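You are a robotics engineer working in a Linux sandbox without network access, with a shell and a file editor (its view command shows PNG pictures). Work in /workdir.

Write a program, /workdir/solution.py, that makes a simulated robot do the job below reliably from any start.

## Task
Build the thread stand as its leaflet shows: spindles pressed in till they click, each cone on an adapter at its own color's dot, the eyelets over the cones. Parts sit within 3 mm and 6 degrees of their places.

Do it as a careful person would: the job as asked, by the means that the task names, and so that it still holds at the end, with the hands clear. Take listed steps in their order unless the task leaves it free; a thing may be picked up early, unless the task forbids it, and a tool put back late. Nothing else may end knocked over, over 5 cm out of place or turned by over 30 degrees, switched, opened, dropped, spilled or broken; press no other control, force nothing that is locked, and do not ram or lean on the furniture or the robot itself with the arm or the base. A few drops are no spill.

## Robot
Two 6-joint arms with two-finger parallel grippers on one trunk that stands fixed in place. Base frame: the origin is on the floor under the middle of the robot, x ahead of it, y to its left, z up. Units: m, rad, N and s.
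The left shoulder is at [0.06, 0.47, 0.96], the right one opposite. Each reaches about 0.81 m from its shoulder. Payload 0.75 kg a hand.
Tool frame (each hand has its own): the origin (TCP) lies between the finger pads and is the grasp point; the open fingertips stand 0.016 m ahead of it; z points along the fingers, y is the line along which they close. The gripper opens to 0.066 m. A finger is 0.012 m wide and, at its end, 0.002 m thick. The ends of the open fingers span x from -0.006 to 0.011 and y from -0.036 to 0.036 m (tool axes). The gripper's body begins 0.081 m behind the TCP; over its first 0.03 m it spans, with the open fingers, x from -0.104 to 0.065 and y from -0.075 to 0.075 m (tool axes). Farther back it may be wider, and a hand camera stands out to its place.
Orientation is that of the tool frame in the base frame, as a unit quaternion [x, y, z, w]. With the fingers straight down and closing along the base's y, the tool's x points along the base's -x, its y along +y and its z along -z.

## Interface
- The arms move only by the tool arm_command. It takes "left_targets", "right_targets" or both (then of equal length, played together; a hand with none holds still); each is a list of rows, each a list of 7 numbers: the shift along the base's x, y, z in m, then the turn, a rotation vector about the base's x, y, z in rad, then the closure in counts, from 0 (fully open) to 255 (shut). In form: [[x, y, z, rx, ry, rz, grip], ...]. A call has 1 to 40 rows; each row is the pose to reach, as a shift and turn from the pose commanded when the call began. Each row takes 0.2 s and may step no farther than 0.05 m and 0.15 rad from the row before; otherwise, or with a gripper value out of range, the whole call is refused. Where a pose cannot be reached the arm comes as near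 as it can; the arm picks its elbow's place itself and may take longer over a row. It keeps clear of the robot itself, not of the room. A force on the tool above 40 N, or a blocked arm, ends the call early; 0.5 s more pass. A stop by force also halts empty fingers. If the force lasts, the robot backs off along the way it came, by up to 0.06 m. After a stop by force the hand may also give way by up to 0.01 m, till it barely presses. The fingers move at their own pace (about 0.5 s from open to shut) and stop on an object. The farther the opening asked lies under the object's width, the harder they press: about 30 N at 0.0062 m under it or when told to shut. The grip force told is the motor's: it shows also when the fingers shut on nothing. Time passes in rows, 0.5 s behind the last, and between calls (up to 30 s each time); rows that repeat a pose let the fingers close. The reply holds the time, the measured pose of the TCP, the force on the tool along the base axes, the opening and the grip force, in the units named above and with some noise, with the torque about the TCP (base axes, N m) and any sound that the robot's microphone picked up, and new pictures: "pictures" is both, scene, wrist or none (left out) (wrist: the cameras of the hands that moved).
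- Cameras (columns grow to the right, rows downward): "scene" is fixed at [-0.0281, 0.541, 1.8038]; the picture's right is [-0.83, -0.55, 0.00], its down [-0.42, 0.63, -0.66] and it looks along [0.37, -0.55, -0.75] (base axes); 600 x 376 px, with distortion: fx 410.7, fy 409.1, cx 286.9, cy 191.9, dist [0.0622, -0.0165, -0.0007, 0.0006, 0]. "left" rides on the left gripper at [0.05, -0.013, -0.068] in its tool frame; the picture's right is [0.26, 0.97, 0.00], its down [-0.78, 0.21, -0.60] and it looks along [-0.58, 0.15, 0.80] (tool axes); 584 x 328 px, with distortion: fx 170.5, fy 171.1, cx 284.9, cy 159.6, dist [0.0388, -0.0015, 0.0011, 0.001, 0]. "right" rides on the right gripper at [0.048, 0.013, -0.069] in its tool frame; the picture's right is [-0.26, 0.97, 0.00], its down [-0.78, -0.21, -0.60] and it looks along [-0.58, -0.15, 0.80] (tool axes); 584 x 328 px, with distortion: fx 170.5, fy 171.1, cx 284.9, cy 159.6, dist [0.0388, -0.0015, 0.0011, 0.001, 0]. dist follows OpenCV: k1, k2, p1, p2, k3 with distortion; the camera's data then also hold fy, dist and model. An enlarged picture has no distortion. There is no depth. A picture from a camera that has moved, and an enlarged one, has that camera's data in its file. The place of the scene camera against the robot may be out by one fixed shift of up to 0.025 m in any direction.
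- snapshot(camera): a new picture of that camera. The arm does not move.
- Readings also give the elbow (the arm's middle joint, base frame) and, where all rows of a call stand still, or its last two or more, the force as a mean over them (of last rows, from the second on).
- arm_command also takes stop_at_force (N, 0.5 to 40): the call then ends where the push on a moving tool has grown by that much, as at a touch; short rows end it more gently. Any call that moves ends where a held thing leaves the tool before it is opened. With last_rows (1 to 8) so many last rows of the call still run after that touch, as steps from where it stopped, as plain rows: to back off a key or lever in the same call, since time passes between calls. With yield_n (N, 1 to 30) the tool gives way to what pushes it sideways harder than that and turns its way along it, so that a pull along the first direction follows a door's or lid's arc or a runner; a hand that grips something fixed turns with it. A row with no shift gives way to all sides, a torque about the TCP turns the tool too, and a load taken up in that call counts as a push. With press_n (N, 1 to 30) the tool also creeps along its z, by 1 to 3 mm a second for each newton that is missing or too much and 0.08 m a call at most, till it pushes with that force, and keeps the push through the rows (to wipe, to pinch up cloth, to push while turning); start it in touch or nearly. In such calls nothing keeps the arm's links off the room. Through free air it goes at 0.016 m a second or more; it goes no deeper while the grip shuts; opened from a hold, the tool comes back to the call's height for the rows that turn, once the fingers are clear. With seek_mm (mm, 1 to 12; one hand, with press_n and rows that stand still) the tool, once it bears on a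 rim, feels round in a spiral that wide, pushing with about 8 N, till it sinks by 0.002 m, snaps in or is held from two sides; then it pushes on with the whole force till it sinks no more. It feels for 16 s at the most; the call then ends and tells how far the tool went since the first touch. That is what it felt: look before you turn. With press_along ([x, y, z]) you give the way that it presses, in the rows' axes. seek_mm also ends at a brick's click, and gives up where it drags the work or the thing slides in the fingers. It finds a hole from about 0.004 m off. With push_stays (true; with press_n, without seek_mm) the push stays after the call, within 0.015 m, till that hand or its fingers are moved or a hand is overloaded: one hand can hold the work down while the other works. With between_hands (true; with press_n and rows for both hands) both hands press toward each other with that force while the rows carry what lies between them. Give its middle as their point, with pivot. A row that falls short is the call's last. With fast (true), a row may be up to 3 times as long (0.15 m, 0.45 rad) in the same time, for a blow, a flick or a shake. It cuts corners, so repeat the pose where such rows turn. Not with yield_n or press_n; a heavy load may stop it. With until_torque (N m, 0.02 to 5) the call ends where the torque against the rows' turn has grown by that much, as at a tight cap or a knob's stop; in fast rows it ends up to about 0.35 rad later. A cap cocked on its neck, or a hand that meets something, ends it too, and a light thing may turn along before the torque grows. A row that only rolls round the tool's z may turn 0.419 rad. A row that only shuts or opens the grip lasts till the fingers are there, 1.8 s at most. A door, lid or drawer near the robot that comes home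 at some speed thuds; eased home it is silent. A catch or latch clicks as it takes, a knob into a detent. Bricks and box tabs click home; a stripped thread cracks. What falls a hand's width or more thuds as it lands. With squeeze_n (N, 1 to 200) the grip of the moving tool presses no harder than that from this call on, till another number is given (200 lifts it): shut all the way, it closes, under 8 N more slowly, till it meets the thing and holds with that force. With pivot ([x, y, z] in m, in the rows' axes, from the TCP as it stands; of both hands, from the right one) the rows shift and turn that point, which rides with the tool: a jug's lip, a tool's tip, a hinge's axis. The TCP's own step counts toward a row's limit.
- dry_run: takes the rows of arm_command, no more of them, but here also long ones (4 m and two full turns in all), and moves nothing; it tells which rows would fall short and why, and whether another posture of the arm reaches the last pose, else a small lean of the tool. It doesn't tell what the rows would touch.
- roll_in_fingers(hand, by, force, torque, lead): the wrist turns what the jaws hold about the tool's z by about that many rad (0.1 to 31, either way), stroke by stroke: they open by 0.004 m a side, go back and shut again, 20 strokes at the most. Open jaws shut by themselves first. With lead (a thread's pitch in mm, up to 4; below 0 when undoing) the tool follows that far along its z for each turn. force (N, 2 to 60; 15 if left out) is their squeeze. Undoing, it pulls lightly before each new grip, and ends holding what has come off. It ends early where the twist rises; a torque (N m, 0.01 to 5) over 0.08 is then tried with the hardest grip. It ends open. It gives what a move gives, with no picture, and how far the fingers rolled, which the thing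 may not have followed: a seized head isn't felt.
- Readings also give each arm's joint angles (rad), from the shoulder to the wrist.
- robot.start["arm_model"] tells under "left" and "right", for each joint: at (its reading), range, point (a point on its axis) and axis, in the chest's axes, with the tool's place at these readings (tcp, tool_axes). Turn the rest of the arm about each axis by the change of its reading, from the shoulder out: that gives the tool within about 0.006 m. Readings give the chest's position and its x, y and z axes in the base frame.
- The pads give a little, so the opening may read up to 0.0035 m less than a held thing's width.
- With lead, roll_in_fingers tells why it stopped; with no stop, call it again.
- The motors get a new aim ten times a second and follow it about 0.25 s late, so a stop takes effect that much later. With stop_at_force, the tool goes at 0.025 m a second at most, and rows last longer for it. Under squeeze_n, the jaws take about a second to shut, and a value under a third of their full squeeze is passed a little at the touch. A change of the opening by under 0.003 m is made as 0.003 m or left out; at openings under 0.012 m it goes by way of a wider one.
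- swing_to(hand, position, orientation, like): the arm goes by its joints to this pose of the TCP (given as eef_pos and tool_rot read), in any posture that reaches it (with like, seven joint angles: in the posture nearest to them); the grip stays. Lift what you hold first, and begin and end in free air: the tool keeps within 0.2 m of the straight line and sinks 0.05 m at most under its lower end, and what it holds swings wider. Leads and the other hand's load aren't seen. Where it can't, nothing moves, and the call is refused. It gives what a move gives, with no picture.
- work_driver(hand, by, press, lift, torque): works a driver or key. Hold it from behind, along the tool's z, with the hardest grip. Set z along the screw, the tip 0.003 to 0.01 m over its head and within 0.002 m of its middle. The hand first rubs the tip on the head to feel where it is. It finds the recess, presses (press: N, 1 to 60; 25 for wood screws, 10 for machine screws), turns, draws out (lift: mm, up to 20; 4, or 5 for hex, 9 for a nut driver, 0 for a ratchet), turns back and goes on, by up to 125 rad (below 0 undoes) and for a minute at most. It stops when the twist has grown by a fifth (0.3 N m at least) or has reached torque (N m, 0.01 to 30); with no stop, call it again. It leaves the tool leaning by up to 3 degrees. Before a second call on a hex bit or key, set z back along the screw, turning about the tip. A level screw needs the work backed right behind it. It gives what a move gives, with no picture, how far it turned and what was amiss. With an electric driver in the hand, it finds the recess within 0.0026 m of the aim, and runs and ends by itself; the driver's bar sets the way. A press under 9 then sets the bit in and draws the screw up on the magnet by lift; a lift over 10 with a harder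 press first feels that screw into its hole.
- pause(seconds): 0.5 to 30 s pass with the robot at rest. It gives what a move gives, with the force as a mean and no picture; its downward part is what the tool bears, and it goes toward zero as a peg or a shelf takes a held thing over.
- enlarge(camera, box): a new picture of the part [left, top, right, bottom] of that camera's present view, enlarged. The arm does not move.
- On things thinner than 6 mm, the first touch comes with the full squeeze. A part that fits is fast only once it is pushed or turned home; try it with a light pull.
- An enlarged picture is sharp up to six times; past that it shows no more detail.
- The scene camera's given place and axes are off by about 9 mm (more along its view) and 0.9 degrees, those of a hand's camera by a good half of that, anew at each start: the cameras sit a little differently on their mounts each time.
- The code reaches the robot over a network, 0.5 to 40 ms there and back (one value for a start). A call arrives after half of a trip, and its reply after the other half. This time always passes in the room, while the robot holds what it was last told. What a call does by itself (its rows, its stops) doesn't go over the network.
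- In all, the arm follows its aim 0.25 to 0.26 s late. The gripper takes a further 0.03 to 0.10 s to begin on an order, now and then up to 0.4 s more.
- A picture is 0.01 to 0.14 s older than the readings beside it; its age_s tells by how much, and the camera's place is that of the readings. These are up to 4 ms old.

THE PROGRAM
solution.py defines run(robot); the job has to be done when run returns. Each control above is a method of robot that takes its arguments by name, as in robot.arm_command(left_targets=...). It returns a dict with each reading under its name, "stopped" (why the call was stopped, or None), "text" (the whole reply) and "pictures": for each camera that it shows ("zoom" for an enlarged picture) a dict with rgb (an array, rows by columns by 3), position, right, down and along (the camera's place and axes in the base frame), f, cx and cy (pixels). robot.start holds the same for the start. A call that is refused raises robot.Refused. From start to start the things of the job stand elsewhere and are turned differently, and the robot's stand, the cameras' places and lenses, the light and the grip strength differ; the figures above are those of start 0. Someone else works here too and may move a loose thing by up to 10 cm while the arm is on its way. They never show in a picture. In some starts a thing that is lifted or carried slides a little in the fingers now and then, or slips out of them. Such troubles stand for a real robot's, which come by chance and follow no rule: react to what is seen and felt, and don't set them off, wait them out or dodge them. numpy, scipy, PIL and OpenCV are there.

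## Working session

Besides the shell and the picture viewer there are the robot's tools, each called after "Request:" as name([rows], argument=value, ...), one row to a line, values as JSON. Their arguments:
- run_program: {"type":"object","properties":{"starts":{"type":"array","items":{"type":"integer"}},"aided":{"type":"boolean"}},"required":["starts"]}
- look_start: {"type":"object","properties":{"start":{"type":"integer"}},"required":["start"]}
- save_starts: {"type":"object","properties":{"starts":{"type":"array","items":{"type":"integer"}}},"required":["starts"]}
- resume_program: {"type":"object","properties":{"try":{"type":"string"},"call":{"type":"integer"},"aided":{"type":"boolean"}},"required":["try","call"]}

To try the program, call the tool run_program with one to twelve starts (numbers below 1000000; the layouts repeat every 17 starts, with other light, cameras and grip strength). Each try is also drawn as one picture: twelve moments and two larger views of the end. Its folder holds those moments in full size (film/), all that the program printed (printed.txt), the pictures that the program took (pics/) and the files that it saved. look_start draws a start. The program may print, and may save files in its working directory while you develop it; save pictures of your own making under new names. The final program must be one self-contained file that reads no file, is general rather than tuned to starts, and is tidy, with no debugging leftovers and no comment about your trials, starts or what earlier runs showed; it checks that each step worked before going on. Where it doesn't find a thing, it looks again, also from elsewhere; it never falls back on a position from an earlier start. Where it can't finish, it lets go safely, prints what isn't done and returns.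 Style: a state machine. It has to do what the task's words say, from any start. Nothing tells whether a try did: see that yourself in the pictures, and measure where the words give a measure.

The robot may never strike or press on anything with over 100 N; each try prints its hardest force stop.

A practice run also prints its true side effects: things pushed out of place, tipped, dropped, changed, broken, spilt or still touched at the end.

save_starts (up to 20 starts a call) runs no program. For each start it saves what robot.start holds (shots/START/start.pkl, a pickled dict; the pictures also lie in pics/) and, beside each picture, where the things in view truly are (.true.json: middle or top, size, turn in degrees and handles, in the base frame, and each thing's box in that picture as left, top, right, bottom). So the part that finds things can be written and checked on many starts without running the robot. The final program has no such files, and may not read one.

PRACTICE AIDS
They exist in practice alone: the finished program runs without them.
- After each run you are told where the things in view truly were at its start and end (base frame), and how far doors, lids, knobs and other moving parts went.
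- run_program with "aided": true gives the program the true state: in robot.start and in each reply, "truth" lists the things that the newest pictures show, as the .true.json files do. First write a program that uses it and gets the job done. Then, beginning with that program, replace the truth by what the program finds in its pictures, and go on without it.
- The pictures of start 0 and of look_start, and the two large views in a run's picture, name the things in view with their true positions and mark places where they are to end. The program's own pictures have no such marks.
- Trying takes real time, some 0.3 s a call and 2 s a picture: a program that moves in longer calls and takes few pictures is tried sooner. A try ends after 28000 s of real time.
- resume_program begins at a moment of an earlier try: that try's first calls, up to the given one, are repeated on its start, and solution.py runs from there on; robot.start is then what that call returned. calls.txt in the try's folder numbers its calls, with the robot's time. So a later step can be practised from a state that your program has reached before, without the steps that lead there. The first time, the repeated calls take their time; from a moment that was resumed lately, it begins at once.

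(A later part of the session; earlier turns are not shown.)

```bash
cd /workdir/dev && cat shapes.py vis.py
```

```text
from geo import *
from functools import cached_property, lru_cache
from scipy.spatial import ConvexHull

# ---------------------------------------------------------------- shapes


class Shape:
    """A rigid thing as convex solids, sharp edges and round walls. Built in mm, kept in m."""

    def __init__(self, step=1.5, grain=5.0):
        self.step, self.grain = step, grain
        self.solids, self.corners, self.walls, self.painted = [], [], [], slice(None)
        self.points, self.tangents, self.weights = np.zeros((0, 3)), np.zeros((0, 3)), np.zeros(0)

    def solid(self, corners):
        corners = np.asarray(corners, float) * MM
        self.solids.append(np.unique(ConvexHull(corners).equations.round(7), axis=0))
        self.corners.append(corners)
        return self

    def frustum(self, r0, z0, r1, z1, at=(0, 0), wall=True):
        a = np.linspace(0, 2 * np.pi, 20, endpoint=False)
        ring = np.c_[np.cos(a), np.sin(a)]
        self.solid(np.r_[np.c_[ring * r0 + at, z0 + 0 * a], np.c_[ring * r1 + at, z1 + 0 * a]])
        if wall:
            self.walls.append(np.r_[r0, z0, r1, z1, at] * MM)
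        return self

    def box(self, lx, ly, z0, z1, at=(0, 0), corner=0.0):
        x, y, k = lx / 2, ly / 2, corner * 0.6
        return self.solid([(at[0] + sx * (x - dx), at[1] + sy * (y - dy), z) for sx in (-1, 1) for sy in (-1, 1)
                           for dx, dy in {(k, 0), (0, k)} for z in (z0, z1)])

    def edge(self, points, tangents, weight):
        self.points = np.r_[self.points, points * MM]
        self.tangents = np.r_[self.tangents, unit(tangents)]
        self.weights = np.r_[self.weights, np.full(len(points), weight)]
        return self

    def line(self, a, b, weight=1.0, count=None):
        a, b = np.asarray(a, float), np.asarray(b, float)
        n = count or max(2, int(np.linalg.norm(b - a) / self.step))
        t = np.linspace(0, 1, n + 2)[1:-1, None]
        return self.edge(a + t * (b - a), np.tile(b - a, (n, 1)), weight)

    def circle(self, r, z, at=(0, 0), weight=1.0, count=None):
        a = np.linspace(0, 2 * np.pi, count or max(16, int(2 * np.pi * r / self.step)), endpoint=False)
        c, s = np.cos(a), np.sin(a)
        return self.edge(np.c_[at[0] + r * c, at[1] + r * s, z + 0 * a], np.c_[-s, c, 0 * a], weight)

    def outline(self, lx, ly, z, at=(0, 0), corner=0.0, weight=1.0, count=None):
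        x, y = lx / 2, ly / 2
        for s in (-1, 1):
            self.line((at[0] - x + corner, at[1] + s * y, z), (at[0] + x - corner, at[1] + s * y, z), weight, count)
            self.line((at[0] + s * x, at[1] - y + corner, z), (at[0] + s * x, at[1] + y - corner, z), weight, count)
        return self

    def uprights(self, lx, ly, z0, z1, at=(0, 0), weight=1.0):
        for sx in (-1, 1):
            for sy in (-1, 1):
                x, y = at[0] + sx * lx / 2, at[1] + sy * ly / 2
                self.line((x, y, z0), (x, y, z1), weight)
        return self

    @cached_property
    def vertices(self):
        return np.concatenate(self.corners)

    @cached_property
    def bounds(self):
        return self.vertices.min(0), self.vertices.max(0)

    @cached_property
    def ball(self):
        """Middle and radius of a ball round the whole shape."""
        middle = np.mean(self.bounds, axis=0)
        return middle, np.linalg.norm(self.vertices - middle, axis=1).max()

    @cached_property
    def cloud(self):
        """Points spread over the surface, about one grain apart."""
        points = [self.vertices]
        for corners in self.corners:
            for a, b, c in corners[ConvexHull(corners).simplices]:
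                n = int(2 * max(np.linalg.norm(v) for v in (b - a, c - a, c - b)) / (self.grain * MM)) + 1
                u, v = np.mgrid[:n + 1, :n + 1].reshape(2, -1, 1) / n
                points.append((a + u * (b - a) + v * (c - a))[(u + v)[:, 0] < 1.001])
        points = np.concatenate(points)
        return points[np.unique(np.round(points / (self.grain * MM)), axis=0, return_index=True)[1]]

    @cached_property
    def core(self):
        """Some points well inside the shape, where a picture must show its colour."""
        rng = np.random.default_rng(0)
        areas = np.array([ConvexHull(corners).area for corners in self.corners[self.painted]])
        points = []
        for corners, n in zip(self.corners[self.painted], np.round(72 * areas / areas.sum()).astype(int)):
            a, b = rng.choice(corners, (2, n))
            inset = min(0.2, 0.012 / self.ball[1])
            points.append((1 - inset) * (a + rng.random((n, 1)) ** 2 * (b - a)) + inset * corners.mean(0))
        return np.concatenate(points)

    def distance(self, points):
        """How far the points lie outside the shape (never overstated); negative inside."""
        return np.min([(points @ planes[:, :3].T + planes[:, 3]).max(-1) for planes in self.solids], axis=0)

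    def hides(self, eye, points, slack=-0.15 * MM):
        """Which of the points lie behind one of the solids (grown by slack), seen from the eye."""
        hidden = np.zeros(len(points), bool)
        rays = points - eye
        for planes in self.solids:
            outside = planes[:, :3] @ eye + planes[:, 3] - slack
            rate = rays @ planes[:, :3].T
            t = -outside / np.where(np.abs(rate) < 1e-12, 1e-12, rate)
            hidden |= np.where(rate < 0, t, 0).max(1) < np.where(rate >= 0, t, 1).min(1)
        return hidden

    def contour(self, eye):
        """Points, tangents and weights of the edges that show from the eye."""
        points, tangents, weights = [self.points], [self.tangents], [self.weights]
        for r0, z0, r1, z1, x, y in self.walls:
            ex, ey = eye[0] - x, eye[1] - y
            c = (r0 + (r1 - r0) / (z1 - z0) * (eye[2] - z0)) / max(np.hypot(ex, ey), 1e-9)
            if abs(c) >= 1:
                continue
            n = max(2, int(abs(z1 - z0) / MM / self.step))
            t = np.linspace(0, 1, n + 2)[1:-1, None]
            for a in np.arctan2(ey, ex) + np.array([-1, 1]) * np.arccos(c):
                low = np.array([x + r0 * np.cos(a), y + r0 * np.sin(a), z0])
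                high = np.array([x + r1 * np.cos(a), y + r1 * np.sin(a), z1])
                points.append(low + t * (high - low))
                tangents.append(np.tile(unit(high - low), (n, 1)))
                weights.append(np.ones(n))
        points, tangents, weights = map(np.concatenate, (points, tangents, weights))
        shown = ~self.hides(eye, points)
        return points[shown], tangents[shown], weights[shown]


TABLE = 0.909
PLATE_TOP = 0.018
HOLES = [np.array([-0.0139, y, PLATE_TOP]) for y in (0.099, 0.033, -0.033, -0.099)]
DOTS = [np.array([-0.0427, hole[1], 0.0185]) for hole in HOLES]
SOCKET_FLOOR, SOCKET_DEPTH = np.array([0.0342, 0.0, 0.006]), 0.032
RACK_TOP = 0.028
RACK_HOLES = [np.array([0.0, y, RACK_TOP]) for y in (0.111, 0.053, -0.005, -0.063)]
RACK_SLOT = np.array([0.0, -0.118, 0.006])
PEG, FLANGE, SPINDLE_TOP = 0.011, 0.004, 0.064
ADAPTER_TOP, CONE_TOP = 0.026, 0.082
MAST_SHOULDER, MAST_TOP = 0.140, 0.158
FINGERTIP = np.array([0.0035, 0.0, 0.016])
OPEN = 0.066


def base_shape():
    s = Shape(5.0, 8.0).box(100, 264, 4, 18, corner=8).box(21.5, 38, 18, 38, (34.2, 0), 3)
    s.outline(100, 264, 18, corner=9).outline(100, 264, 4, corner=9, weight=0.4)
    for hole, dot in zip(HOLES, DOTS):
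        s.circle(4.2, 18, hole[:2] / MM, count=20).circle(4.95, 18.5, dot[:2] / MM, count=20)
    return s.outline(21.5, 38, 38, (34.2, 0), 3, 0.6, 8).outline(8.8, 24.9, 38, (34.2, 0), count=8)


def rack_shape():
    s = Shape(4.0, 5.0).box(48, 290, 0, 28, corner=4)
    return s.outline(48, 290, 28, corner=5).outline(48, 290, 0, corner=5, weight=0.4)


def spindle_shape():
    s = Shape(1.5, 3.0).frustum(4, -10, 4, 0).frustum(3, -11, 4, -10, wall=False).frustum(18, 0, 18, 4)
    s.frustum(5.5, 4, 5.5, 61).frustum(5.5, 61, 3.6, 64)
    return s.circle(3, -11, weight=0.4).circle(18, 0).circle(18, 4).circle(3.6, 64, weight=0.6)


def adapter_shape():
    s = Shape(1.5, 3.0).frustum(12.6, 0, 10.4, 26).circle(12.6, 0).circle(10.4, 26)
    return s.circle(5.9, 26).circle(5.9, 0)


def cone_shape():
    s = Shape(2.5, 4.0).frustum(23, 0, 23, 3).frustum(22, 3, 16.1, 70).frustum(16.1, 70, 15, 72, wall=False)
    s.painted = slice(1, 2)
    s.frustum(10.5, 72, 9.6, 82).circle(23, 0).circle(16.1, 70, weight=0.4)
    return s.circle(10.5, 72, weight=0.6).circle(9.6, 82).circle(6.35, 82).circle(13.3, 0)


def mast_shape():
    s = Shape(3.0, 4.0).box(8, 24, 0, 140).box(8, 14, 140, 156.5).box(5, 11, 156.5, 158)
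    s.uprights(8, 24, 2, 140).outline(8, 24, 140, count=6).uprights(8, 14, 140, 156.5)
    return s.outline(5, 11, 158, weight=0.6, count=4).outline(5, 21, 0, count=6)


def bar_shape():
    s = Shape(3.0, 4.0).box(20, 32, 0, 16, corner=2).box(10, 208, 0, 6)
    for z in (0, 16):
        s.outline(19.8, 31.8, z, corner=2, count=8).outline(8.6, 14.8, z, count=6)
    s.outline(9.9, 208, 6.3).outline(9.9, 208, 0.2, weight=0.5)
    for hole in HOLES:
        at = (-48.1, hole[1] / MM)
        s.frustum(6, 2, 6, 4.3, at, wall=False).box(38, 2.6, 2, 4.3, (-24, at[1]))
        s.circle(6, 4.3, at).circle(2.9, 4.3, at, count=10)
        for d in (-1.35, 1.35):
            s.line((-41, at[1] + d, 3.3), (-8, at[1] + d, 3.3), 0.6)
    return s


def turned_shape(step, *profile):
    """A round thing from its (radius, height) pairs."""
    s = Shape(step, 2 * step)
    for low, high in zip(profile, profile[1:]):
        s.frustum(*low, *high)
    return s.circle(*profile[0]).circle(*profile[-1])


def leaflet_shape():
    s = Shape(8.0, 20.0).solid([(x, y, z) for x, z in ((-93, 0), (96, 0), (42, 265)) for y in (-210, 210)])
    for x, z in ((-93, 0), (42, 265)):
        s.line((x, -210, z), (x, 210, z))
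    return s.line((-93, -210, 0), (42, -210, 265)).line((-93, 210, 0), (42, 210, 265))


@lru_cache(maxsize=None)
def finger_shape(tenths):
    """Both fingers in the tool's frame, with the tips so many tenths of a mm apart."""
    s = Shape(1.5, 4.0)
    for side in (-1, 1):
        def corner(near, outer, back):
            return (3.5 + (5 + 0.2 * back if near else -5 - 0.355 * back),
                    side * (tenths / 20 + (1.8 + 0.45 * back if outer else 0.1 * back)), 16 - back)
        root = [(x, side * (tenths / 20 + y), z) for x, z in ((-27, -56), (26, -56), (-17, -81), (17, -81))
                for y in (7, 29)]
        s.solid([corner(near, outer, back) for near in (0, 1) for outer in (0, 1) for back in (0, 52)])
        s.solid([corner(near, outer, 52) for near in (0, 1) for outer in (0, 1)] + root)
        for near, outer, weight in ((0, 0, 1), (0, 1, 1), (1, 1, 1), (1, 0, 0.5)):
            s.line(corner(near, outer, 0), corner(near, outer, 30), weight)
        s.line(corner(0, 0, 0), corner(1, 0, 0), 2.0, 8)
    return s


def fingers(width):
    return finger_shape(int(round(width / MM * 10)))


def palm_shape(side):
    """The rest of the hand: rail, hand camera, motor, the large camera on its stalk, and the wrist."""
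    s = Shape(grain=8.0).box(44, 154, -113, -81).box(50, 24, -94, -68, (43, 13 if side == "right" else -13))
    s.box(70, 40, -150, -108, (-12, 0)).box(40, 20, -140, -118, (-58, 0)).box(60, 60, -225, -150)
    return s.solid([(x, y, z) for x, z in ((-104, -97), (-118, -122), (-78, -143), (-62, -118)) for y in (-27, 27)])


BASE, RACK, SPINDLE, ADAPTER = base_shape(), rack_shape(), spindle_shape(), adapter_shape()
CONE, MAST, BAR = cone_shape(), mast_shape(), bar_shape()
LEAFLET, VASE = leaflet_shape(), turned_shape(5.0, (36, 0), (55, 65), (47, 110), (25, 155), (35, 201))
DISH, SPOOL = turned_shape(5.0, (32, 0), (58, 18), (70, 42)), turned_shape(2.0, (14, 0), (14, 42))
THIMBLE = turned_shape(1.5, (10, 0), (8, 18), (5, 22))
LINK = Shape(grain=15.0).frustum(45, -40, 45, 320)
PALM = {side: palm_shape(side) for side in ("left", "right")}
from shapes import *
from collections import namedtuple

# ---------------------------------------------------------------- pictures

GAMMA = 2.2
BINS = 8

# Middle and tolerance of each material's warmth, hue and lightness (logarithms), against the table's.
PAINTS = {"table": ((0.00, 0.00, 0.0), (0.26, 0.10, 0.9)), "wood": ((0.02, -0.15, 0.4), (0.28, 0.095, 0.55)),
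          "beige": ((-0.50, -0.10, 0.8), (0.16, 0.07, 0.6)), "grey": ((-0.77, 0.01, 0.3), (0.28, 0.10, 0.62)),
          "white": ((-0.70, 0.00, 1.0), (0.29, 0.09, 1.05)), "steel": ((-0.55, 0.04, 0.2), (0.40, 0.11, 1.3)),
          "tan": ((-0.34, -0.09, 0.8), (0.20, 0.10, 0.55)), "black": ((-0.75, 0.00, -0.6), (0.35, 0.20, 1.0)),
          "mint": ((-0.70, -0.45, 0.5), (0.35, 0.28, 1.0)),
          "red": ((0.45, 1.00, -0.2), (0.60, 0.55, 1.2)), "yellow": ((0.65, -1.10, 0.7), (0.70, 0.60, 1.2)),
          "green": ((-0.95, -1.25, 0.4), (0.45, 0.55, 1.2)), "blue": ((-1.75, 0.16, 0.1), (0.55, 0.35, 1.2))}


class Picture:
    """One picture with its lens; `pose` is where its camera is taken to be."""

    def __init__(self, data):
        self.rgb = np.ascontiguousarray(data["rgb"])
        self.height, self.width = self.rgb.shape[:2]
        self.f = np.array([data["f"], data.get("fy", data["f"])], float)
        self.centre = np.array([data["cx"], data["cy"]], float) - 0.5
        self.dist = np.asarray(data.get("dist", np.zeros(5)), float)
        u, _, vt = np.linalg.svd(np.c_[data["right"], data["down"], data["along"]])
        self.pose = pose(u @ vt, data["position"])
        self.cast = np.float32([0.75, 0.0, 4.2])
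        self.edge_maps, self.paint_maps = {}, {}

    @property
    def eye(self):
        return self.pose[:3, 3]

    @cached_property
    def light(self):
        """The picture in linear light, where a blurred edge keeps its true place."""
        return cv2.GaussianBlur((self.rgb.astype(np.float32) / 255) ** GAMMA, (0, 0), 0.8)

    @cached_property
    def tone(self):
        """Warmth, hue and lightness of each pixel."""
        red, green, blue = np.moveaxis(np.log(cv2.GaussianBlur(self.rgb.astype(np.float32), (0, 0), 0.8) + 4), 2, 0)
        return np.dstack([red - blue, red + blue - 2 * green, green])

    def table_tone(self):
        """The tone of the table's top, if enough of it shows."""
        tone, (x, y) = self.tone[::4, ::4], self.footprint(4)
        bare = (x > 0.3) & (x < 0.7) & (np.abs(y) < 0.6) & (tone[..., 0] > 0.5) & (np.abs(tone[..., 1]) < 0.1)
        return np.median(tone[bare], axis=0) if bare.mean() > 0.03 else None

    def likeness(self, paint):
        """For each pixel, from 0 to 1, how much it looks like one of the materials named."""
        if paint not in self.paint_maps:
            misses = [cv2.transform(np.square(np.square((self.tone - (middle + self.cast)) / tolerance)), np.ones((1, 3)))
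                      for middle, tolerance in np.float32([PAINTS[name] for name in paint.split()])]
            self.paint_maps[paint] = np.exp(-np.min(misses, axis=0))
        return self.paint_maps[paint]

    def silhouette(self, shape, T):
        mask = np.zeros((self.height, self.width), np.uint8)
        for corners in shape.corners:
            points = apply(T, corners)
            points = points[(points - self.eye) @ self.pose[:3, 2] > 0.005]
            if len(points) > 2:
                cv2.fillConvexPoly(mask, cv2.convexHull(self.project(points).round().astype(np.int32)), 1)
        return mask > 0

    def project(self, points):
        local = apply(inv(self.pose), points)
        xy = (local[..., :2] / np.maximum(local[..., 2:], 1e-4)).clip(-3, 3)
        if self.dist.any():
            k1, k2, p1, p2, _ = self.dist
            x, y = xy[..., 0], xy[..., 1]
            r2 = x * x + y * y
            k = 1 + k1 * r2 + k2 * np.minimum(r2, 4) ** 2
            xy = np.stack([x * k + 2 * p1 * x * y + p2 * (r2 + 2 * x * x),
                           y * k + p1 * (r2 + 2 * y * y) + 2 * p2 * x * y], -1)
        return xy * self.f + self.centre

    def rays(self, pixels):
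        bent = (np.asarray(pixels, float).reshape(-1, 2) - self.centre) / self.f
        xy = cv2.undistortPoints(bent[:, None], np.eye(3), self.dist)[:, 0]
        return unit(np.c_[xy, np.ones(len(xy))] @ self.pose[:3, :3].T)

    def on_level(self, pixels, z):
        rays = self.rays(pixels)
        return self.eye + rays * ((z - self.eye[2]) / np.minimum(rays[:, 2], -1e-3))[:, None]

    def footprint(self, step):
        """Where the ray of every so-manieth pixel meets the table's level: its x and its y."""
        rows, columns = np.mgrid[:self.height:step, :self.width:step]
        return self.on_level(np.c_[columns.ravel(), rows.ravel()], TABLE).T[:2].reshape(2, *rows.shape)

    def over(self, front, back, right):
        """The pixels that look down onto the table's top between these edges."""
        x, y = self.footprint(4)
        within = ((x > front) & (x < back) & (y > right) & (y < 0.5)).astype(np.uint8)
        return cv2.resize(within, (self.width, self.height)) > 0

    def inside(self, pixels, margin=0):
        return ((pixels >= margin) & (pixels <= (self.width - 1 - margin, self.height - 1 - margin))).all(-1)

    def find_edges(self, pixels, normals, reach):
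        """Offset along each normal to the best edge within reach (pixels), and that edge's strength."""
        n = int(np.ceil(reach)) + 2
        s = np.arange(-n, n + 1)
        line = pixels[:, None] + normals[:, None] * s[:, None]
        side = normals[:, None, ::-1] * (1.5, -1.5)
        profile = sum(sample(self.light, line + k * side) for k in (-1, 0, 1)) / 3
        slope = np.linalg.norm(profile[:, 2:] - profile[:, :-2], axis=2)
        shade = 255 * profile ** (1 / GAMMA)
        strength = np.linalg.norm(shade[:, 3:-1] - shade[:, 1:-3], axis=2) / 2
        peak = (slope[:, 1:-1] >= slope[:, :-2]) & (slope[:, 1:-1] >= slope[:, 2:])
        worth = peak * np.sqrt(strength) * np.exp(-0.5 * (s[2:-2] / (0.6 * reach)) ** 2)
        k, rows = worth.argmax(1), np.arange(len(pixels))
        a, b, c = slope[rows, k], slope[rows, k + 1], slope[rows, k + 2]
        fine = (0.5 * (a - c) / np.minimum(a - 2 * b + c, -1e-9)).clip(-0.5, 0.5)
        return s[k + 2] + fine, strength[rows, k] * (worth.max(1) > 0)

    def edge_map(self, scale):
        """For each edge direction, how clearly such an edge lies within about `scale` pixels."""
        if scale not in self.edge_maps:
            small = cv2.resize(self.rgb.astype(np.float32), (self.width // scale, self.height // scale),
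                               interpolation=cv2.INTER_AREA)
            small = cv2.GaussianBlur(small, (0, 0), 1.0 if scale == 1 else 0.6)
            gx, gy = cv2.Sobel(small, cv2.CV_32F, 1, 0) / 8, cv2.Sobel(small, cv2.CV_32F, 0, 1) / 8
            xx, yy, xy = (gx * gx).sum(2), (gy * gy).sum(2), (gx * gy).sum(2)
            turn, power = 0.5 * np.arctan2(2 * xy, xx - yy), xx + yy
            clear = power / (power + 40 * scale ** 0.5)
            maps = np.zeros((BINS, len(small) + 2, small.shape[1] + 2), np.float16)
            for k in range(BINS):
                # The constant is 0.7 of the mean over all directions, so that mere clutter scores little.
                maps[k, 1:-1, 1:-1] = cv2.GaussianBlur(clear * (np.cos(turn - k * np.pi / BINS) ** 6 - 0.22), (0, 0), 0.8)
            self.edge_maps[scale] = maps
        return self.edge_maps[scale]

    def edge_score(self, pixels, bins, scale):
        maps = self.edge_map(scale)
        ratio = np.array([maps.shape[2] - 2, maps.shape[1] - 2]) / (self.width, self.height)
        cell = ((pixels + 0.5) * ratio + 1).clip(0, (maps.shape[2] - 1, maps.shape[1] - 1)).astype(int)
        return maps[bins, cell[..., 1], cell[..., 0]]


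def sample(image, pixels):
    """The image's values at the pixels (any array that ends in column and row)."""
    pixels = np.asarray(pixels, np.float32)
    grid = pixels.reshape(-1, pixels.shape[-2], 2)
    out = cv2.remap(image, grid, None, cv2.INTER_LINEAR, borderMode=cv2.BORDER_REPLICATE)
    return out.reshape(pixels.shape[:-1] + image.shape[2:])


def mosaic(whole, parts, region):
    """The data of one large picture of the region's points, stitched from a whole view and enlarged parts of it."""
    whole, f = Picture(whole), min(part["f"] for part in parts)
    span = (whole.project(region).clip(0, (whole.width - 1, whole.height - 1)) - whole.centre) / whole.f * f
    centre, size = -span.min(0), np.ptp(span, axis=0).astype(int).tolist()

    def warped(picture, image, border):
        turned = whole.pose[:3, :3].T @ picture.pose[:3, :3]
        maps = cv2.initUndistortRectifyMap(lens(picture.f, picture.centre), picture.dist, turned, lens((f, f), centre),
                                           size, cv2.CV_32FC1)
        return cv2.remap(image.astype(np.float32), *maps, cv2.INTER_LINEAR, borderMode=border)

    ground = warped(whole, whole.rgb, cv2.BORDER_REPLICATE)
    total, weight = ground * 1e-3, 1e-3
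    for tile in map(Picture, parts):
        inset = cv2.distanceTransform(np.pad(np.ones_like(tile.rgb[1:-1, 1:-1, 0]), 1), cv2.DIST_C, 3).clip(0, 30)
        share, part = warped(tile, inset, cv2.BORDER_CONSTANT), warped(tile, tile.rgb, cv2.BORDER_REPLICATE)
        total += share[..., None] * part * np.median((ground[share > 0] + 1) / (part[share > 0] + 1), axis=0)
        weight = weight + share[..., None]
    return dict(parts[0], rgb=(total / weight).clip(0, 255).round().astype(np.uint8), f=f, fy=f,
                cx=centre[0] + 0.5, cy=centre[1] + 0.5)


def lens(f, centre):
    return np.array([[f[0], 0, centre[0]], [0, f[1], centre[1]], [0, 0, 1]])


def grown(mask, pixels):
    return cv2.dilate(mask.astype(np.uint8), np.ones((2 * pixels + 1,) * 2)) > 0


def hidden_by(blockers, eye, points, slack=0.7 * MM):
    """Which points are hidden from the eye by any of the (shape, pose) pairs."""
    hidden = np.zeros(len(points), bool)
    rays = points - eye
    for shape, T in blockers:
        middle, radius = shape.ball
        to = apply(T, middle) - eye
        t = (rays @ to / (rays * rays).sum(1)).clip(0, 1)
        near = ~hidden & (np.linalg.norm(rays * t[:, None] - to, axis=1) < radius + slack)
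        if near.any():
            back = inv(T)
            ahead = points[near] - unit(rays[near]) * 4 * slack
            hidden[near] = shape.hides(apply(back, eye), apply(back, ahead), slack)
    return hidden


# ---------------------------------------------------------------- fitting shapes to pictures

Outline = namedtuple("Outline", "points pixels normals weights")
Fit = namedtuple("Fit", "pose info support share cover")


def leverage_at(offset, axes):
    """Takes a shift and turn in the given axes to the shift and turn at a point `offset` from the pivot."""
    M = np.zeros((6, 6))
    M[:3, :3] = M[3:, 3:] = axes
    M[:3, 3:] = np.cross(axes.T, offset).T
    return M


def spread(shifts, turns, axes=np.eye(3), pivot=(0, 0, 0)):
    """Covariance of a pose from its doubt along and about some axes, turning about an offset pivot."""
    M = leverage_at(-np.asarray(pivot, float), axes)
    doubt = np.r_[np.broadcast_to(shifts, 3), np.broadcast_to(turns, 3)]
    return M @ np.diag(np.maximum(doubt, 1e-5) ** 2) @ M.T


def outline(picture, shape, T, blockers):
    points, tangents, weights = shape.contour(apply(inv(T), picture.eye))
    points, tangents = apply(T, points), tangents @ T[:3, :3].T
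    pixels = picture.project(points)
    shown = picture.inside(pixels, 3)
    shown[shown] = ~hidden_by(blockers, picture.eye, points[shown])
    points, pixels = points[shown], pixels[shown]
    step = picture.project(points + tangents[shown] * shape.step * MM * 0.1) - pixels
    crowding = np.minimum(1, np.linalg.norm(step, axis=1) * 10 / 2.5)
    return Outline(points, pixels, unit(step)[:, ::-1] * (1, -1), weights[shown] * crowding)


def leverage(picture, line, origin):
    """Pixels that each outline point moves along its normal for a shift or turn of the shape."""
    slope = np.stack([((picture.project(line.points + e * 1e-5) - line.pixels) * line.normals).sum(1) / 1e-5
                      for e in np.eye(3)], 1)
    return np.c_[slope, np.cross(line.points - origin, slope)]


def core_in_view(picture, shape, T, blockers):
    points = apply(T, shape.core)
    return points[picture.inside(picture.project(points)) & ~hidden_by(blockers, picture.eye, points)]


def search(picture, shape, paint, T, cov, blockers, keep=3):
    """The few poses within the doubt `cov` of T that match the picture's edges and colours best."""
    line, core = outline(picture, shape, T, blockers), core_in_view(picture, shape, T, blockers)
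    if len(line.points) < 12 or len(core) < 4:
        return [T]
    J = leverage(picture, line, T[:3, 3])
    blur = np.sqrt(((J @ cov) * J).sum(1).mean())
    if blur < 1.5:
        return [T]
    rng = np.random.default_rng(0)
    some = rng.permutation(len(line.points))[:110]
    arms = np.r_[line.points[some], rng.permutation(core)[:30]] - T[:3, 3]
    weights = line.weights[some] / line.weights[some].sum()
    bins = np.round(np.arctan2(line.normals[some, 1], line.normals[some, 0]) / np.pi * BINS).astype(int) % BINS
    root = np.linalg.cholesky(cov)
    _, gain, modes = np.linalg.svd(J @ root / np.sqrt(len(J)), full_matrices=False)
    size = np.ptp(line.pixels, axis=0).max()
    scale = int(np.clip(2 ** np.round(np.log2(max(1, min(blur / 3, size / 24)))), 1, 8))
    tries = np.r_[np.zeros((1, 6)), rng.normal(size=(int(np.clip(150 * (blur / scale) ** 2, 400, 8000)), 6)) * 1.2]
    scales = [scale] + [s for s in (8, 4, 2, 1) if s <= scale] + [1]
    for level, scale in enumerate(scales):
        d = tries @ root.T
        pixels = picture.project(T[:3, 3] + d[:, None, :3]
                                 + arms @ Rotation.from_rotvec(d[:, 3:]).as_matrix().transpose(0, 2, 1))
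        score = (picture.edge_score(pixels[:, :len(some)], bins, scale) @ weights - 0.002 * (tries ** 2).sum(1)
                 + 0.3 * sample(picture.likeness(paint), pixels[:, len(some):]).mean(1))
        last = level == len(scales) - 1
        best = distinct(tries, tries @ modes.T * gain, score, 3 if last else 0.7 * scale, keep if last else 24)
        jitter = rng.normal(size=(len(best), 40, 6)) * np.minimum(0.6, 0.55 * scale / gain) @ modes
        jitter[:, 0] = 0
        tries = (best[:, None] + jitter).reshape(-1, 6)
    return [moved(T, root @ b) for b in best]


def distinct(items, places, scores, apart, count):
    """The items with the best scores, leaving out those whose place is near that of a better one."""
    order, chosen = np.argsort(-scores)[:600], []
    while len(order) and len(chosen) < count:
        chosen.append(order[0])
        order = order[np.linalg.norm(places[order] - places[order[0]], axis=1) > apart]
    return items[chosen]


def refine(picture, shape, paint, T, prior, cov, blockers):
    """Pull the shape's outline onto the nearest edges, held back by the prior pose and its doubt."""
    stiff = np.linalg.inv(cov)
    for reach in (5, 4, 3, 2.5, 2.5):
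        line = outline(picture, shape, T, blockers)
        if not len(line.points):
            return Fit(prior, np.zeros((6, 6)), 0.0, 0.0, 0.0)
        J = leverage(picture, line, T[:3, 3])
        offset, strength = picture.find_edges(line.pixels, line.normals, reach)
        weights, pull, d = line.weights * ((strength - 1.5) / 4).clip(0, 1), stiff @ gap(prior, T), np.zeros(6)
        for width in (reach / 3, reach / 4.5, reach / 6):
            w = weights / (1 + ((offset - J @ d) / width) ** 2) ** 1.5
            info = J.T @ (J * w[:, None])
            d = np.linalg.solve(info + stiff, J.T @ (w * offset) + pull)
        T = moved(T, d)
    support = weights @ np.exp(-0.5 * ((offset - J @ d) / 0.7) ** 2)
    core = core_in_view(picture, shape, T, blockers)
    cover = sample(picture.likeness(paint), picture.project(core)).mean() if len(core) else 0.0
    return Fit(T, info, support, support / max(line.weights.sum(), 1.0), cover)


def fit(picture, shape, paint, T, cov, blockers, keep=3):
    """The shape's pose near T that suits the picture best, with the evidence for it."""
    stiff = np.linalg.inv(cov)
    fits = [refine(picture, shape, paint, start, T, cov, blockers)
            for start in search(picture, shape, paint, T, cov, blockers, keep)]
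    return max(fits, key=lambda f: merit(f) - 0.5 * gap(f.pose, T) @ stiff @ gap(f.pose, T))


def merit(found):
    return found.support * (found.share * found.cover) ** 0.5
```

```bash
cd /workdir/dev && cat belief.py arm.py kinds.py
```

```text
from vis import *
from kin import *

# ---------------------------------------------------------------- what is where, and how surely


class Belief:
    """One Kalman filter over the arms' joint offsets, the cameras' mounts and the poses of all things."""

    def __init__(self):
        self.frames, self.cov = [], np.zeros((0, 0))

    def add(self, frame):
        self.frames.append(frame)
        self.cov = np.pad(self.cov, (0, 6))
        return slice(len(self.cov) - 6, len(self.cov))

    def saved(self):
        return self.cov.copy(), [dict(vars(frame)) for frame in self.frames]

    def restore(self, saved):
        self.cov = saved[0].copy()
        for frame, state in zip(self.frames, saved[1]):
            vars(frame).update(state)

    def relation(self, thing, viewer):
        """How a thing's pose against the viewer depends on the error terms, and its covariance."""
        point = thing.pose[:3, 3]
        H = thing.slope(point) - viewer.slope(point)
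        return H, H @ self.cov @ H.T

    def learn(self, H, info, pull, noise):
        """Take in a measurement of H @ errors plus noise, given as its information matrix and vector."""
        gain = self.cov @ H.T @ np.linalg.inv(np.eye(6) + info @ (H @ self.cov @ H.T + noise))
        step = gain @ pull
        self.cov = self.cov - gain @ info @ H @ self.cov
        self.cov = (self.cov + self.cov.T) / 2
        for frame in self.frames:
            frame.nudge(step[frame.index])


class Frame:
    """A pose that is estimated, in the room or riding on a parent frame."""

    def __init__(self, belief, T, cov, parent=None):
        self.belief, self.index = belief, belief.add(self)
        self.put(T, cov, parent)

    def put(self, T, cov, parent=None):
        """Forget what was known; T and cov are in the parent's axes."""
        self.local, self.parent = T, parent
        self.belief.cov[self.index] = 0
        self.belief.cov[:, self.index] = 0
        self.loosen(cov)

    def loosen(self, cov):
        self.belief.cov[self.index, self.index] += cov

    def nudge(self, d):
        self.local = moved(self.local, d)

    @property
    def pose(self):
        return self.parent.pose @ self.local if self.parent else self.local

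    def slope(self, point):
        """The shift and turn at a point riding on this frame, for each error term."""
        J = self.parent.slope(point) if self.parent else np.zeros((6, len(self.belief.cov)))
        axes = self.parent.pose[:3, :3] if self.parent else np.eye(3)
        J[:, self.index] = leverage_at(point - self.pose[:3, 3], axes)
        return J


class Camera(Frame):
    """A camera whose true mount is learnt from what it sees."""

    def __init__(self, belief, robot, name, arm=None):
        self.robot, self.name, self.arm, self.casts = robot, name, arm, []
        self.view = Picture(robot.start["pictures"][name])
        if arm:
            self.told_mount = inv(arm.reading) @ self.view.pose
            super().__init__(belief, self.told_mount, spread(5 * MM, 0.6 * DEG), arm)
        else:
            super().__init__(belief, self.view.pose, spread(14 * MM, 0.8 * DEG))

    def pixels(self, points):
        self.view.pose = self.pose
        return self.view.project(points)

    def level_doubt(self, point):
        """Covariance of the table's height and slant at a point, as this camera sees it."""
        J = self.slope(point) * np.c_[[0, 0, 1, 1, 1, 0]]
        return J @ self.belief.cov @ J.T

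    def shoot(self, points=None):
        """The data of a new picture: the whole view, or enlarged to what it takes to show the points."""
        size = np.array([self.view.width, self.view.height])
        part = 1.0
        if points is not None:
            pixels = self.pixels(points).clip(0, size)
            part = max((np.ptp(pixels, axis=0) / size).max() * 1.05, 1 / 6)
        if part > 0.8:
            return self.robot.snapshot(camera=self.name)["pictures"][self.name]
        corner = ((pixels.min(0) + pixels.max(0) - part * size) / 2).clip(0, size * (1 - part))
        box = [int(v) for v in np.r_[corner, corner + part * size]]
        return self.robot.enlarge(camera=self.name, box=box)["pictures"]["zoom"]

    def develop(self, data):
        """The picture, with the camera's estimated pose and its colour cast."""
        picture = Picture(data)
        if self.arm:
            self.arm.joints = joints_for(self.arm.side, picture.pose @ inv(self.told_mount))
        picture.pose = self.pose
        table = picture.table_tone()
        if table is not None:
            self.casts.append(table)
        if self.casts:
            picture.cast[:2] = np.median(self.casts, axis=0)[:2]
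        picture.cast[2] = picture.cast[2] if table is None else table[2]
        return picture

    def take(self, points=None):
        return self.develop(self.shoot(points))

    def measure(self, picture, thing, blockers, seen=None):
        """Fit the thing to a picture just taken and, if it is really there, learn from that."""
        picture.pose, T, kind = self.pose, thing.pose, thing.kind
        H, doubt = self.belief.relation(thing, self)
        doubt = 1.5 * doubt + kind.model_doubt
        found = (fit(picture, kind.shape, kind.paint, T, doubt, blockers) if seen is None
                 else refine(picture, kind.shape, kind.paint, seen, T, doubt, blockers))
        step = gap(found.pose, T)
        pull = np.linalg.solve(doubt, step)
        if not kind.tracks(found) or step @ pull > 25:
            return None
        self.belief.learn(H, found.info, pull + found.info @ step, kind.model_doubt)
        picture.pose = self.pose
        return found
from belief import *

# ---------------------------------------------------------------- arms

STIFFNESS = np.array([110, 250, 235, 50, 80, 12])
# How far each joint gives to gravity for each metre that upper arm, forearm and hand reach out from it.
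DROOP = np.array([(0, 52, 0, 0, 0, 0), (0, 37, 29, 0, 0, 0), (0, 11, 17, 43, 27, 0)]) * 1e-3
# How far each joint trails its aim when it bears no load.
FRICTION = np.array([5.2, 1.7, 2.6, 2.4, 0.8, 3.9]) * 1e-3
OFFSET_DOUBT = np.array([1.3, 1.1, 1.6, 2.8, 2.2, 3.3]) * DEG
OFFSET_DRIFT = np.array([0.15, 0.2, 0.25, 0.5, 0.5, 0.5]) * DEG
AIM_DOUBT = 0.004
JOINT_SIGNS = {"left": np.array([-1, 1, 1, -1, 1, -1]), "right": np.ones(6)}
COUNTS_PER_M, SHUT, EMPTY = 3876, 255, 0.4 * MM


class Arm(Frame):
    """The true tool frame of one arm: its joint readings, corrected by learnt offsets."""

    def __init__(self, belief, robot, side):
        self.robot, self.side, self.offset = robot, side, np.zeros(6)
        self.read(robot.start)
        reach = jacobian(side, self.joints, self.reading[:3, 3])[:3] / (9 * MM)
        super().__init__(belief, np.eye(4), np.linalg.inv(np.diag(OFFSET_DOUBT ** -2) + reach.T @ reach))
        self.stickiness, self.servo_doubt = np.ones(6), np.tile(np.diag([AIM_DOUBT, 0.3]) ** 2, (6, 1, 1))
        self.aim = self.aim_for(self.posture)
        self.closure, self.load, self.grip, self.clicked = 0, None, None, False
        self.camera = Camera(belief, robot, side, self)

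    def read(self, reply):
        self.joints = np.delete(reply[self.side + "_joint angles"], 2) * JOINT_SIGNS[self.side]
        self.reading = tool_at(self.side, self.joints)
        self.width, self.force = reply[self.side + "_grip_width"], np.array(reply[self.side + "_force"])

    def nudge(self, d):
        self.offset = self.offset + d

    @property
    def posture(self):
        return self.joints + self.offset

    @property
    def pose(self):
        return tool_at(self.side, self.posture)

    def slope(self, point):
        J = np.zeros((6, len(self.belief.cov)))
        J[:, self.index] = jacobian(self.side, self.posture, point)
        return J

    def body(self, q=None):
        """The (shape, pose) pairs of hand and arm, as they are or at a posture."""
        points, _, tool = chain(self.side, self.posture if q is None else q)
        links = [(LINK, along(points[k + 1] - points[k], points[k])) for k in (1, 2)]
        return [(fingers(self.width), tool), (PALM[self.side], tool)] + links

    def slip_doubt(self):
        """Covariance of how the load may slide and swing between the pads in one carry."""
        return spread((2 * MM, 0.6 * MM, 2 * MM), (1.5 * DEG, 4 * DEG, 1.5 * DEG), pivot=-self.load.local[:3, 3])

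    def aim_for(self, q, heading=0):
        """What to ask of the soft joints so that they come to the true posture q, turning the way of `heading`."""
        points, axes, tool = chain(self.side, q)
        links = np.diff(np.r_[points[1:4], [tool[:3, 3]]], axis=0)
        droop = (DROOP * (np.cross(links, EZ) @ axes.T)).sum(0)
        return q - self.offset + droop + heading * self.stickiness * (FRICTION + np.abs(droop) / 2)

    def learn_servo(self, q, heading):
        """Correct each joint's aim and friction by how far it stopped short of q."""
        trail = (self.aim_for(q, heading) - self.aim_for(q)) / self.stickiness
        H = np.c_[np.abs(heading), trail]
        link = np.einsum("jab,jb->ja", self.servo_doubt, H)
        gain = link / ((link * H).sum(1, keepdims=True) + 0.0012 ** 2)
        self.servo_doubt -= gain[:, :, None] * link[:, None, :]
        shortfall = (q - self.posture).clip(-0.015, 0.015)
        self.aim = self.aim - gain[:, 0] * shortfall
        self.stickiness = (self.stickiness + gain[:, 1] * shortfall).clip(0.4, 2.5)

    def command(self, rows):
        """Play rows with the present closure; tells whether they ran to their end."""
        before = self.joints
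        rows = [[*map(float, row), self.closure] for row in rows]
        reply = self.robot.arm_command(**{self.side + "_targets": rows}, pictures="none")
        self.read(reply)
        self.clicked |= any(line.startswith("heard") and ("snap" in line or "click" in line)
                            for line in reply["text"].splitlines())
        travelled = np.abs(self.joints - before).sum() + 0.02
        self.loosen(np.diag(OFFSET_DRIFT ** 2) * travelled / 2)
        self.servo_doubt += np.diag([0.003, 0.05]) ** 2 * min(travelled, 1)
        if self.load:
            self.load.loosen(self.slip_doubt() * min(travelled, 1))
        if reply["stopped"]:
            self.aim = self.aim_for(self.posture)
            self.servo_doubt[:, 0, 0] += AIM_DOUBT ** 2
        return not reply["stopped"]

    def send(self, aims):
        aims = spaced(self.side, [self.aim, *aims], 0.045, 0.14)
        for k in range(0, len(aims), 40):
            start, self.aim = tool_at(self.side, self.aim), aims[k:k + 40][-1]
            if not self.command([gap(tool_at(self.side, q), start) for q in aims[k:k + 40]]):
                return False
        return True

    def leading(self, postures):
        """The aims that take the joints through closely spaced postures, and the way each joint last turns."""
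        aims, last, heading = [], self.posture, np.zeros(6)
        for q in postures:
            moves = np.abs(q - last) > 0.001
            heading, last = np.where(moves, np.sign(q - last), heading), np.where(moves, q, last)
            aims.append(self.aim_for(q, heading))
        return aims, heading

    def follow(self, postures, free=True):
        """Go through the postures and rest at the last; `free` says that nothing is touched there."""
        aims, heading = self.leading(postures)
        arrived = self.send(aims + 2 * aims[-1:] + [self.aim_for(postures[-1])])
        if free and arrived:
            self.learn_servo(postures[-1], heading)
        return arrived

    def glide(self, T, step=0.012, free=True):
        """Take the true tool to T in a straight line."""
        return self.follow(line_of_postures(self.side, self.pose, T, step), free)

    def travel(self, way):
        return self.follow(spaced(self.side, way, 0.03, 0.1))

    def push(self, q, point, force):
        """Aim so far past the posture q that a point of the hand bears on what it touches with just this force."""
        J = jacobian(self.side, q, point)
        heading = np.sign(np.linalg.solve(J, np.r_[force, 0, 0, 0]))
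        return self.send(np.linspace(self.aim, self.aim_for(q, heading) + force @ J[:3] / STIFFNESS, 4)[[1, 2, 3, 3]])

    def relax(self):
        """Stop bearing on anything."""
        return self.send([self.aim_for(self.posture)])

    def open_to(self, width):
        self.closure = int(np.clip((OPEN - width) * COUNTS_PER_M, 0, SHUT))
        self.command(np.zeros((2, 6)))


def spaced(side, postures, shift_step, turn_step):
    """The postures after the first, with as many between them as keep the tool's steps within bounds."""
    out = []
    for a, b in zip(postures, postures[1:]):
        for n in range(1, 200):
            qs = np.linspace(a, b, n + 1)
            tools = [tool_at(side, q) for q in qs]
            steps = np.array([gap(T, S) for T, S in zip(tools[1:], tools)]).reshape(-1, 2, 3)
            if (np.linalg.norm(steps, axis=2) < (shift_step, turn_step)).all():
                break
        out += list(qs[1:])
    return out


def line_of_postures(side, start, end, step):
    d = gap(end, start)
    n = int(max(np.linalg.norm(d[:3]), np.linalg.norm(d[3:]) * 0.2) / step) + 1
    return joints_for(side, np.array([moved(start, d * k / n) for k in range(1, n + 1)]))
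from belief import *
from dataclasses import dataclass

# ---------------------------------------------------------------- the things on the table


def upright(T):
    return T[2, 2] > np.cos(5 * DEG)


@dataclass(frozen=True, eq=False)
class Kind:
    """A sort of thing, with the tilts (degrees) at which it rests, the usual first, or leans on something."""
    name: str
    shape: Shape
    paint: str
    count: int = 1
    tilts: tuple = (0,)
    leanings: tuple = ()
    symmetry: int = 24
    least_share: float = 0.45
    least_cover: float = 0.45
    most_spill: float = 0.25
    most_yaw: float = np.pi
    roughness: float = 0.15 * MM

    @property
    def round(self):
        return self.symmetry > 2

    @property
    def twins(self):
        """The turns that leave it as it is."""
        return np.array([flat(0, 0, 0, 2 * np.pi * k / self.symmetry) for k in range(self.symmetry)])

    @property
    def model_doubt(self):
        return spread(self.roughness, 9 * self.roughness)

    def matches(self, found):
        return found.share > self.least_share and found.cover > self.least_cover and found.support > 8

    def tracks(self, found):
        """A thing that was expected just there may be in deep shade."""
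        return found.share > self.least_share and found.share ** 2 * found.cover > 0.08 and found.support > 8

    def resting(self, tilt):
        """Its pose on the table at the room's origin, tilted about its y, or about its x where the tilt is negative."""
        R = rot((EY if tilt > 0 else EX) * tilt * DEG)
        lowest = (self.shape.vertices @ R[2]).min() if tilt else 0.0
        return pose(R, (0, 0, TABLE - lowest))

    @property
    def rests(self):
        return [self.resting(tilt) for tilt in self.tilts]

    def settled(self, T, level):
        """The pose nearest to T in which it rests on that level."""
        if upright(T):
            return flat(T[0, 3], T[1, 3], level, yaw_of(T))
        return shift(z=level - apply(T, self.shape.vertices)[:, 2].min()) @ T

    def doubt(self, T, sideways):
        """Covariance of its pose where it has been sighted, resting on whatever it rests on."""
        if upright(T):
            return spread((sideways, sideways, 0.3 * MM), (0.1 * DEG, 0.1 * DEG, 0 if self.round else 4 * DEG))
        corners = self.shape.vertices @ T[:3, :3].T
        across = unit(np.cross(EZ, T[:3, 2]) + 1e-9 * EY)
        return spread((sideways, sideways, 1.2 * MM), (0, 5 * DEG, 5 * DEG),
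                      np.c_[np.cross(across, EZ), across, EZ], corners[corners[:, 2].argmin()])


class Thing(Frame):
    def __init__(self, belief, kind, T, cov, parent=None):
        super().__init__(belief, T, cov, parent)
        self.kind, self.quality, self.misses = kind, 0.0, 0

    @property
    def present(self):
        """Whether it, and whatever it sits on, was there at the last look."""
        return not self.misses and (not isinstance(self.parent, Thing) or self.parent.present)

    @property
    def solid(self):
        return self.kind.shape, self.pose

    @property
    def middle(self):
        return apply(self.pose, self.kind.shape.ball[0])

    @property
    def corners(self):
        return apply(self.pose, self.kind.shape.vertices)


COLOURS = ("red", "yellow", "green", "blue")
KINDS = {kind.name: kind for kind in (
    Kind("base", BASE, "beige", symmetry=1, most_spill=0.35),
    Kind("rack", RACK, "wood", symmetry=2, least_share=0.3),
    Kind("leaflet", LEAFLET, "white", symmetry=1, least_share=0.3, most_spill=1, most_yaw=0.5, roughness=4 * MM),
    Kind("vase", VASE, "mint", least_share=0.3, roughness=4 * MM),
    Kind("dish", DISH, "white", least_share=0.35, roughness=2 * MM),
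    *(Kind(colour + " cone", CONE, colour, tilts=(0, 96), least_share=0.4) for colour in COLOURS),
    Kind("spool", SPOOL, "red tan", roughness=MM),
    Kind("bar", BAR, "grey", tilts=(0, 164), symmetry=1, least_share=0.4),
    Kind("mast", MAST, "steel", tilts=(-90, 90), symmetry=2, least_share=0.35),
    Kind("spindle", SPINDLE, "white", 4, (102,), (70, 37, 55, 86, 116)),
    Kind("adapter", ADAPTER, "grey", 4, (0, 95, 180)),
    Kind("thimble", THIMBLE, "steel", least_share=0.3, least_cover=0.35, roughness=MM))}
```

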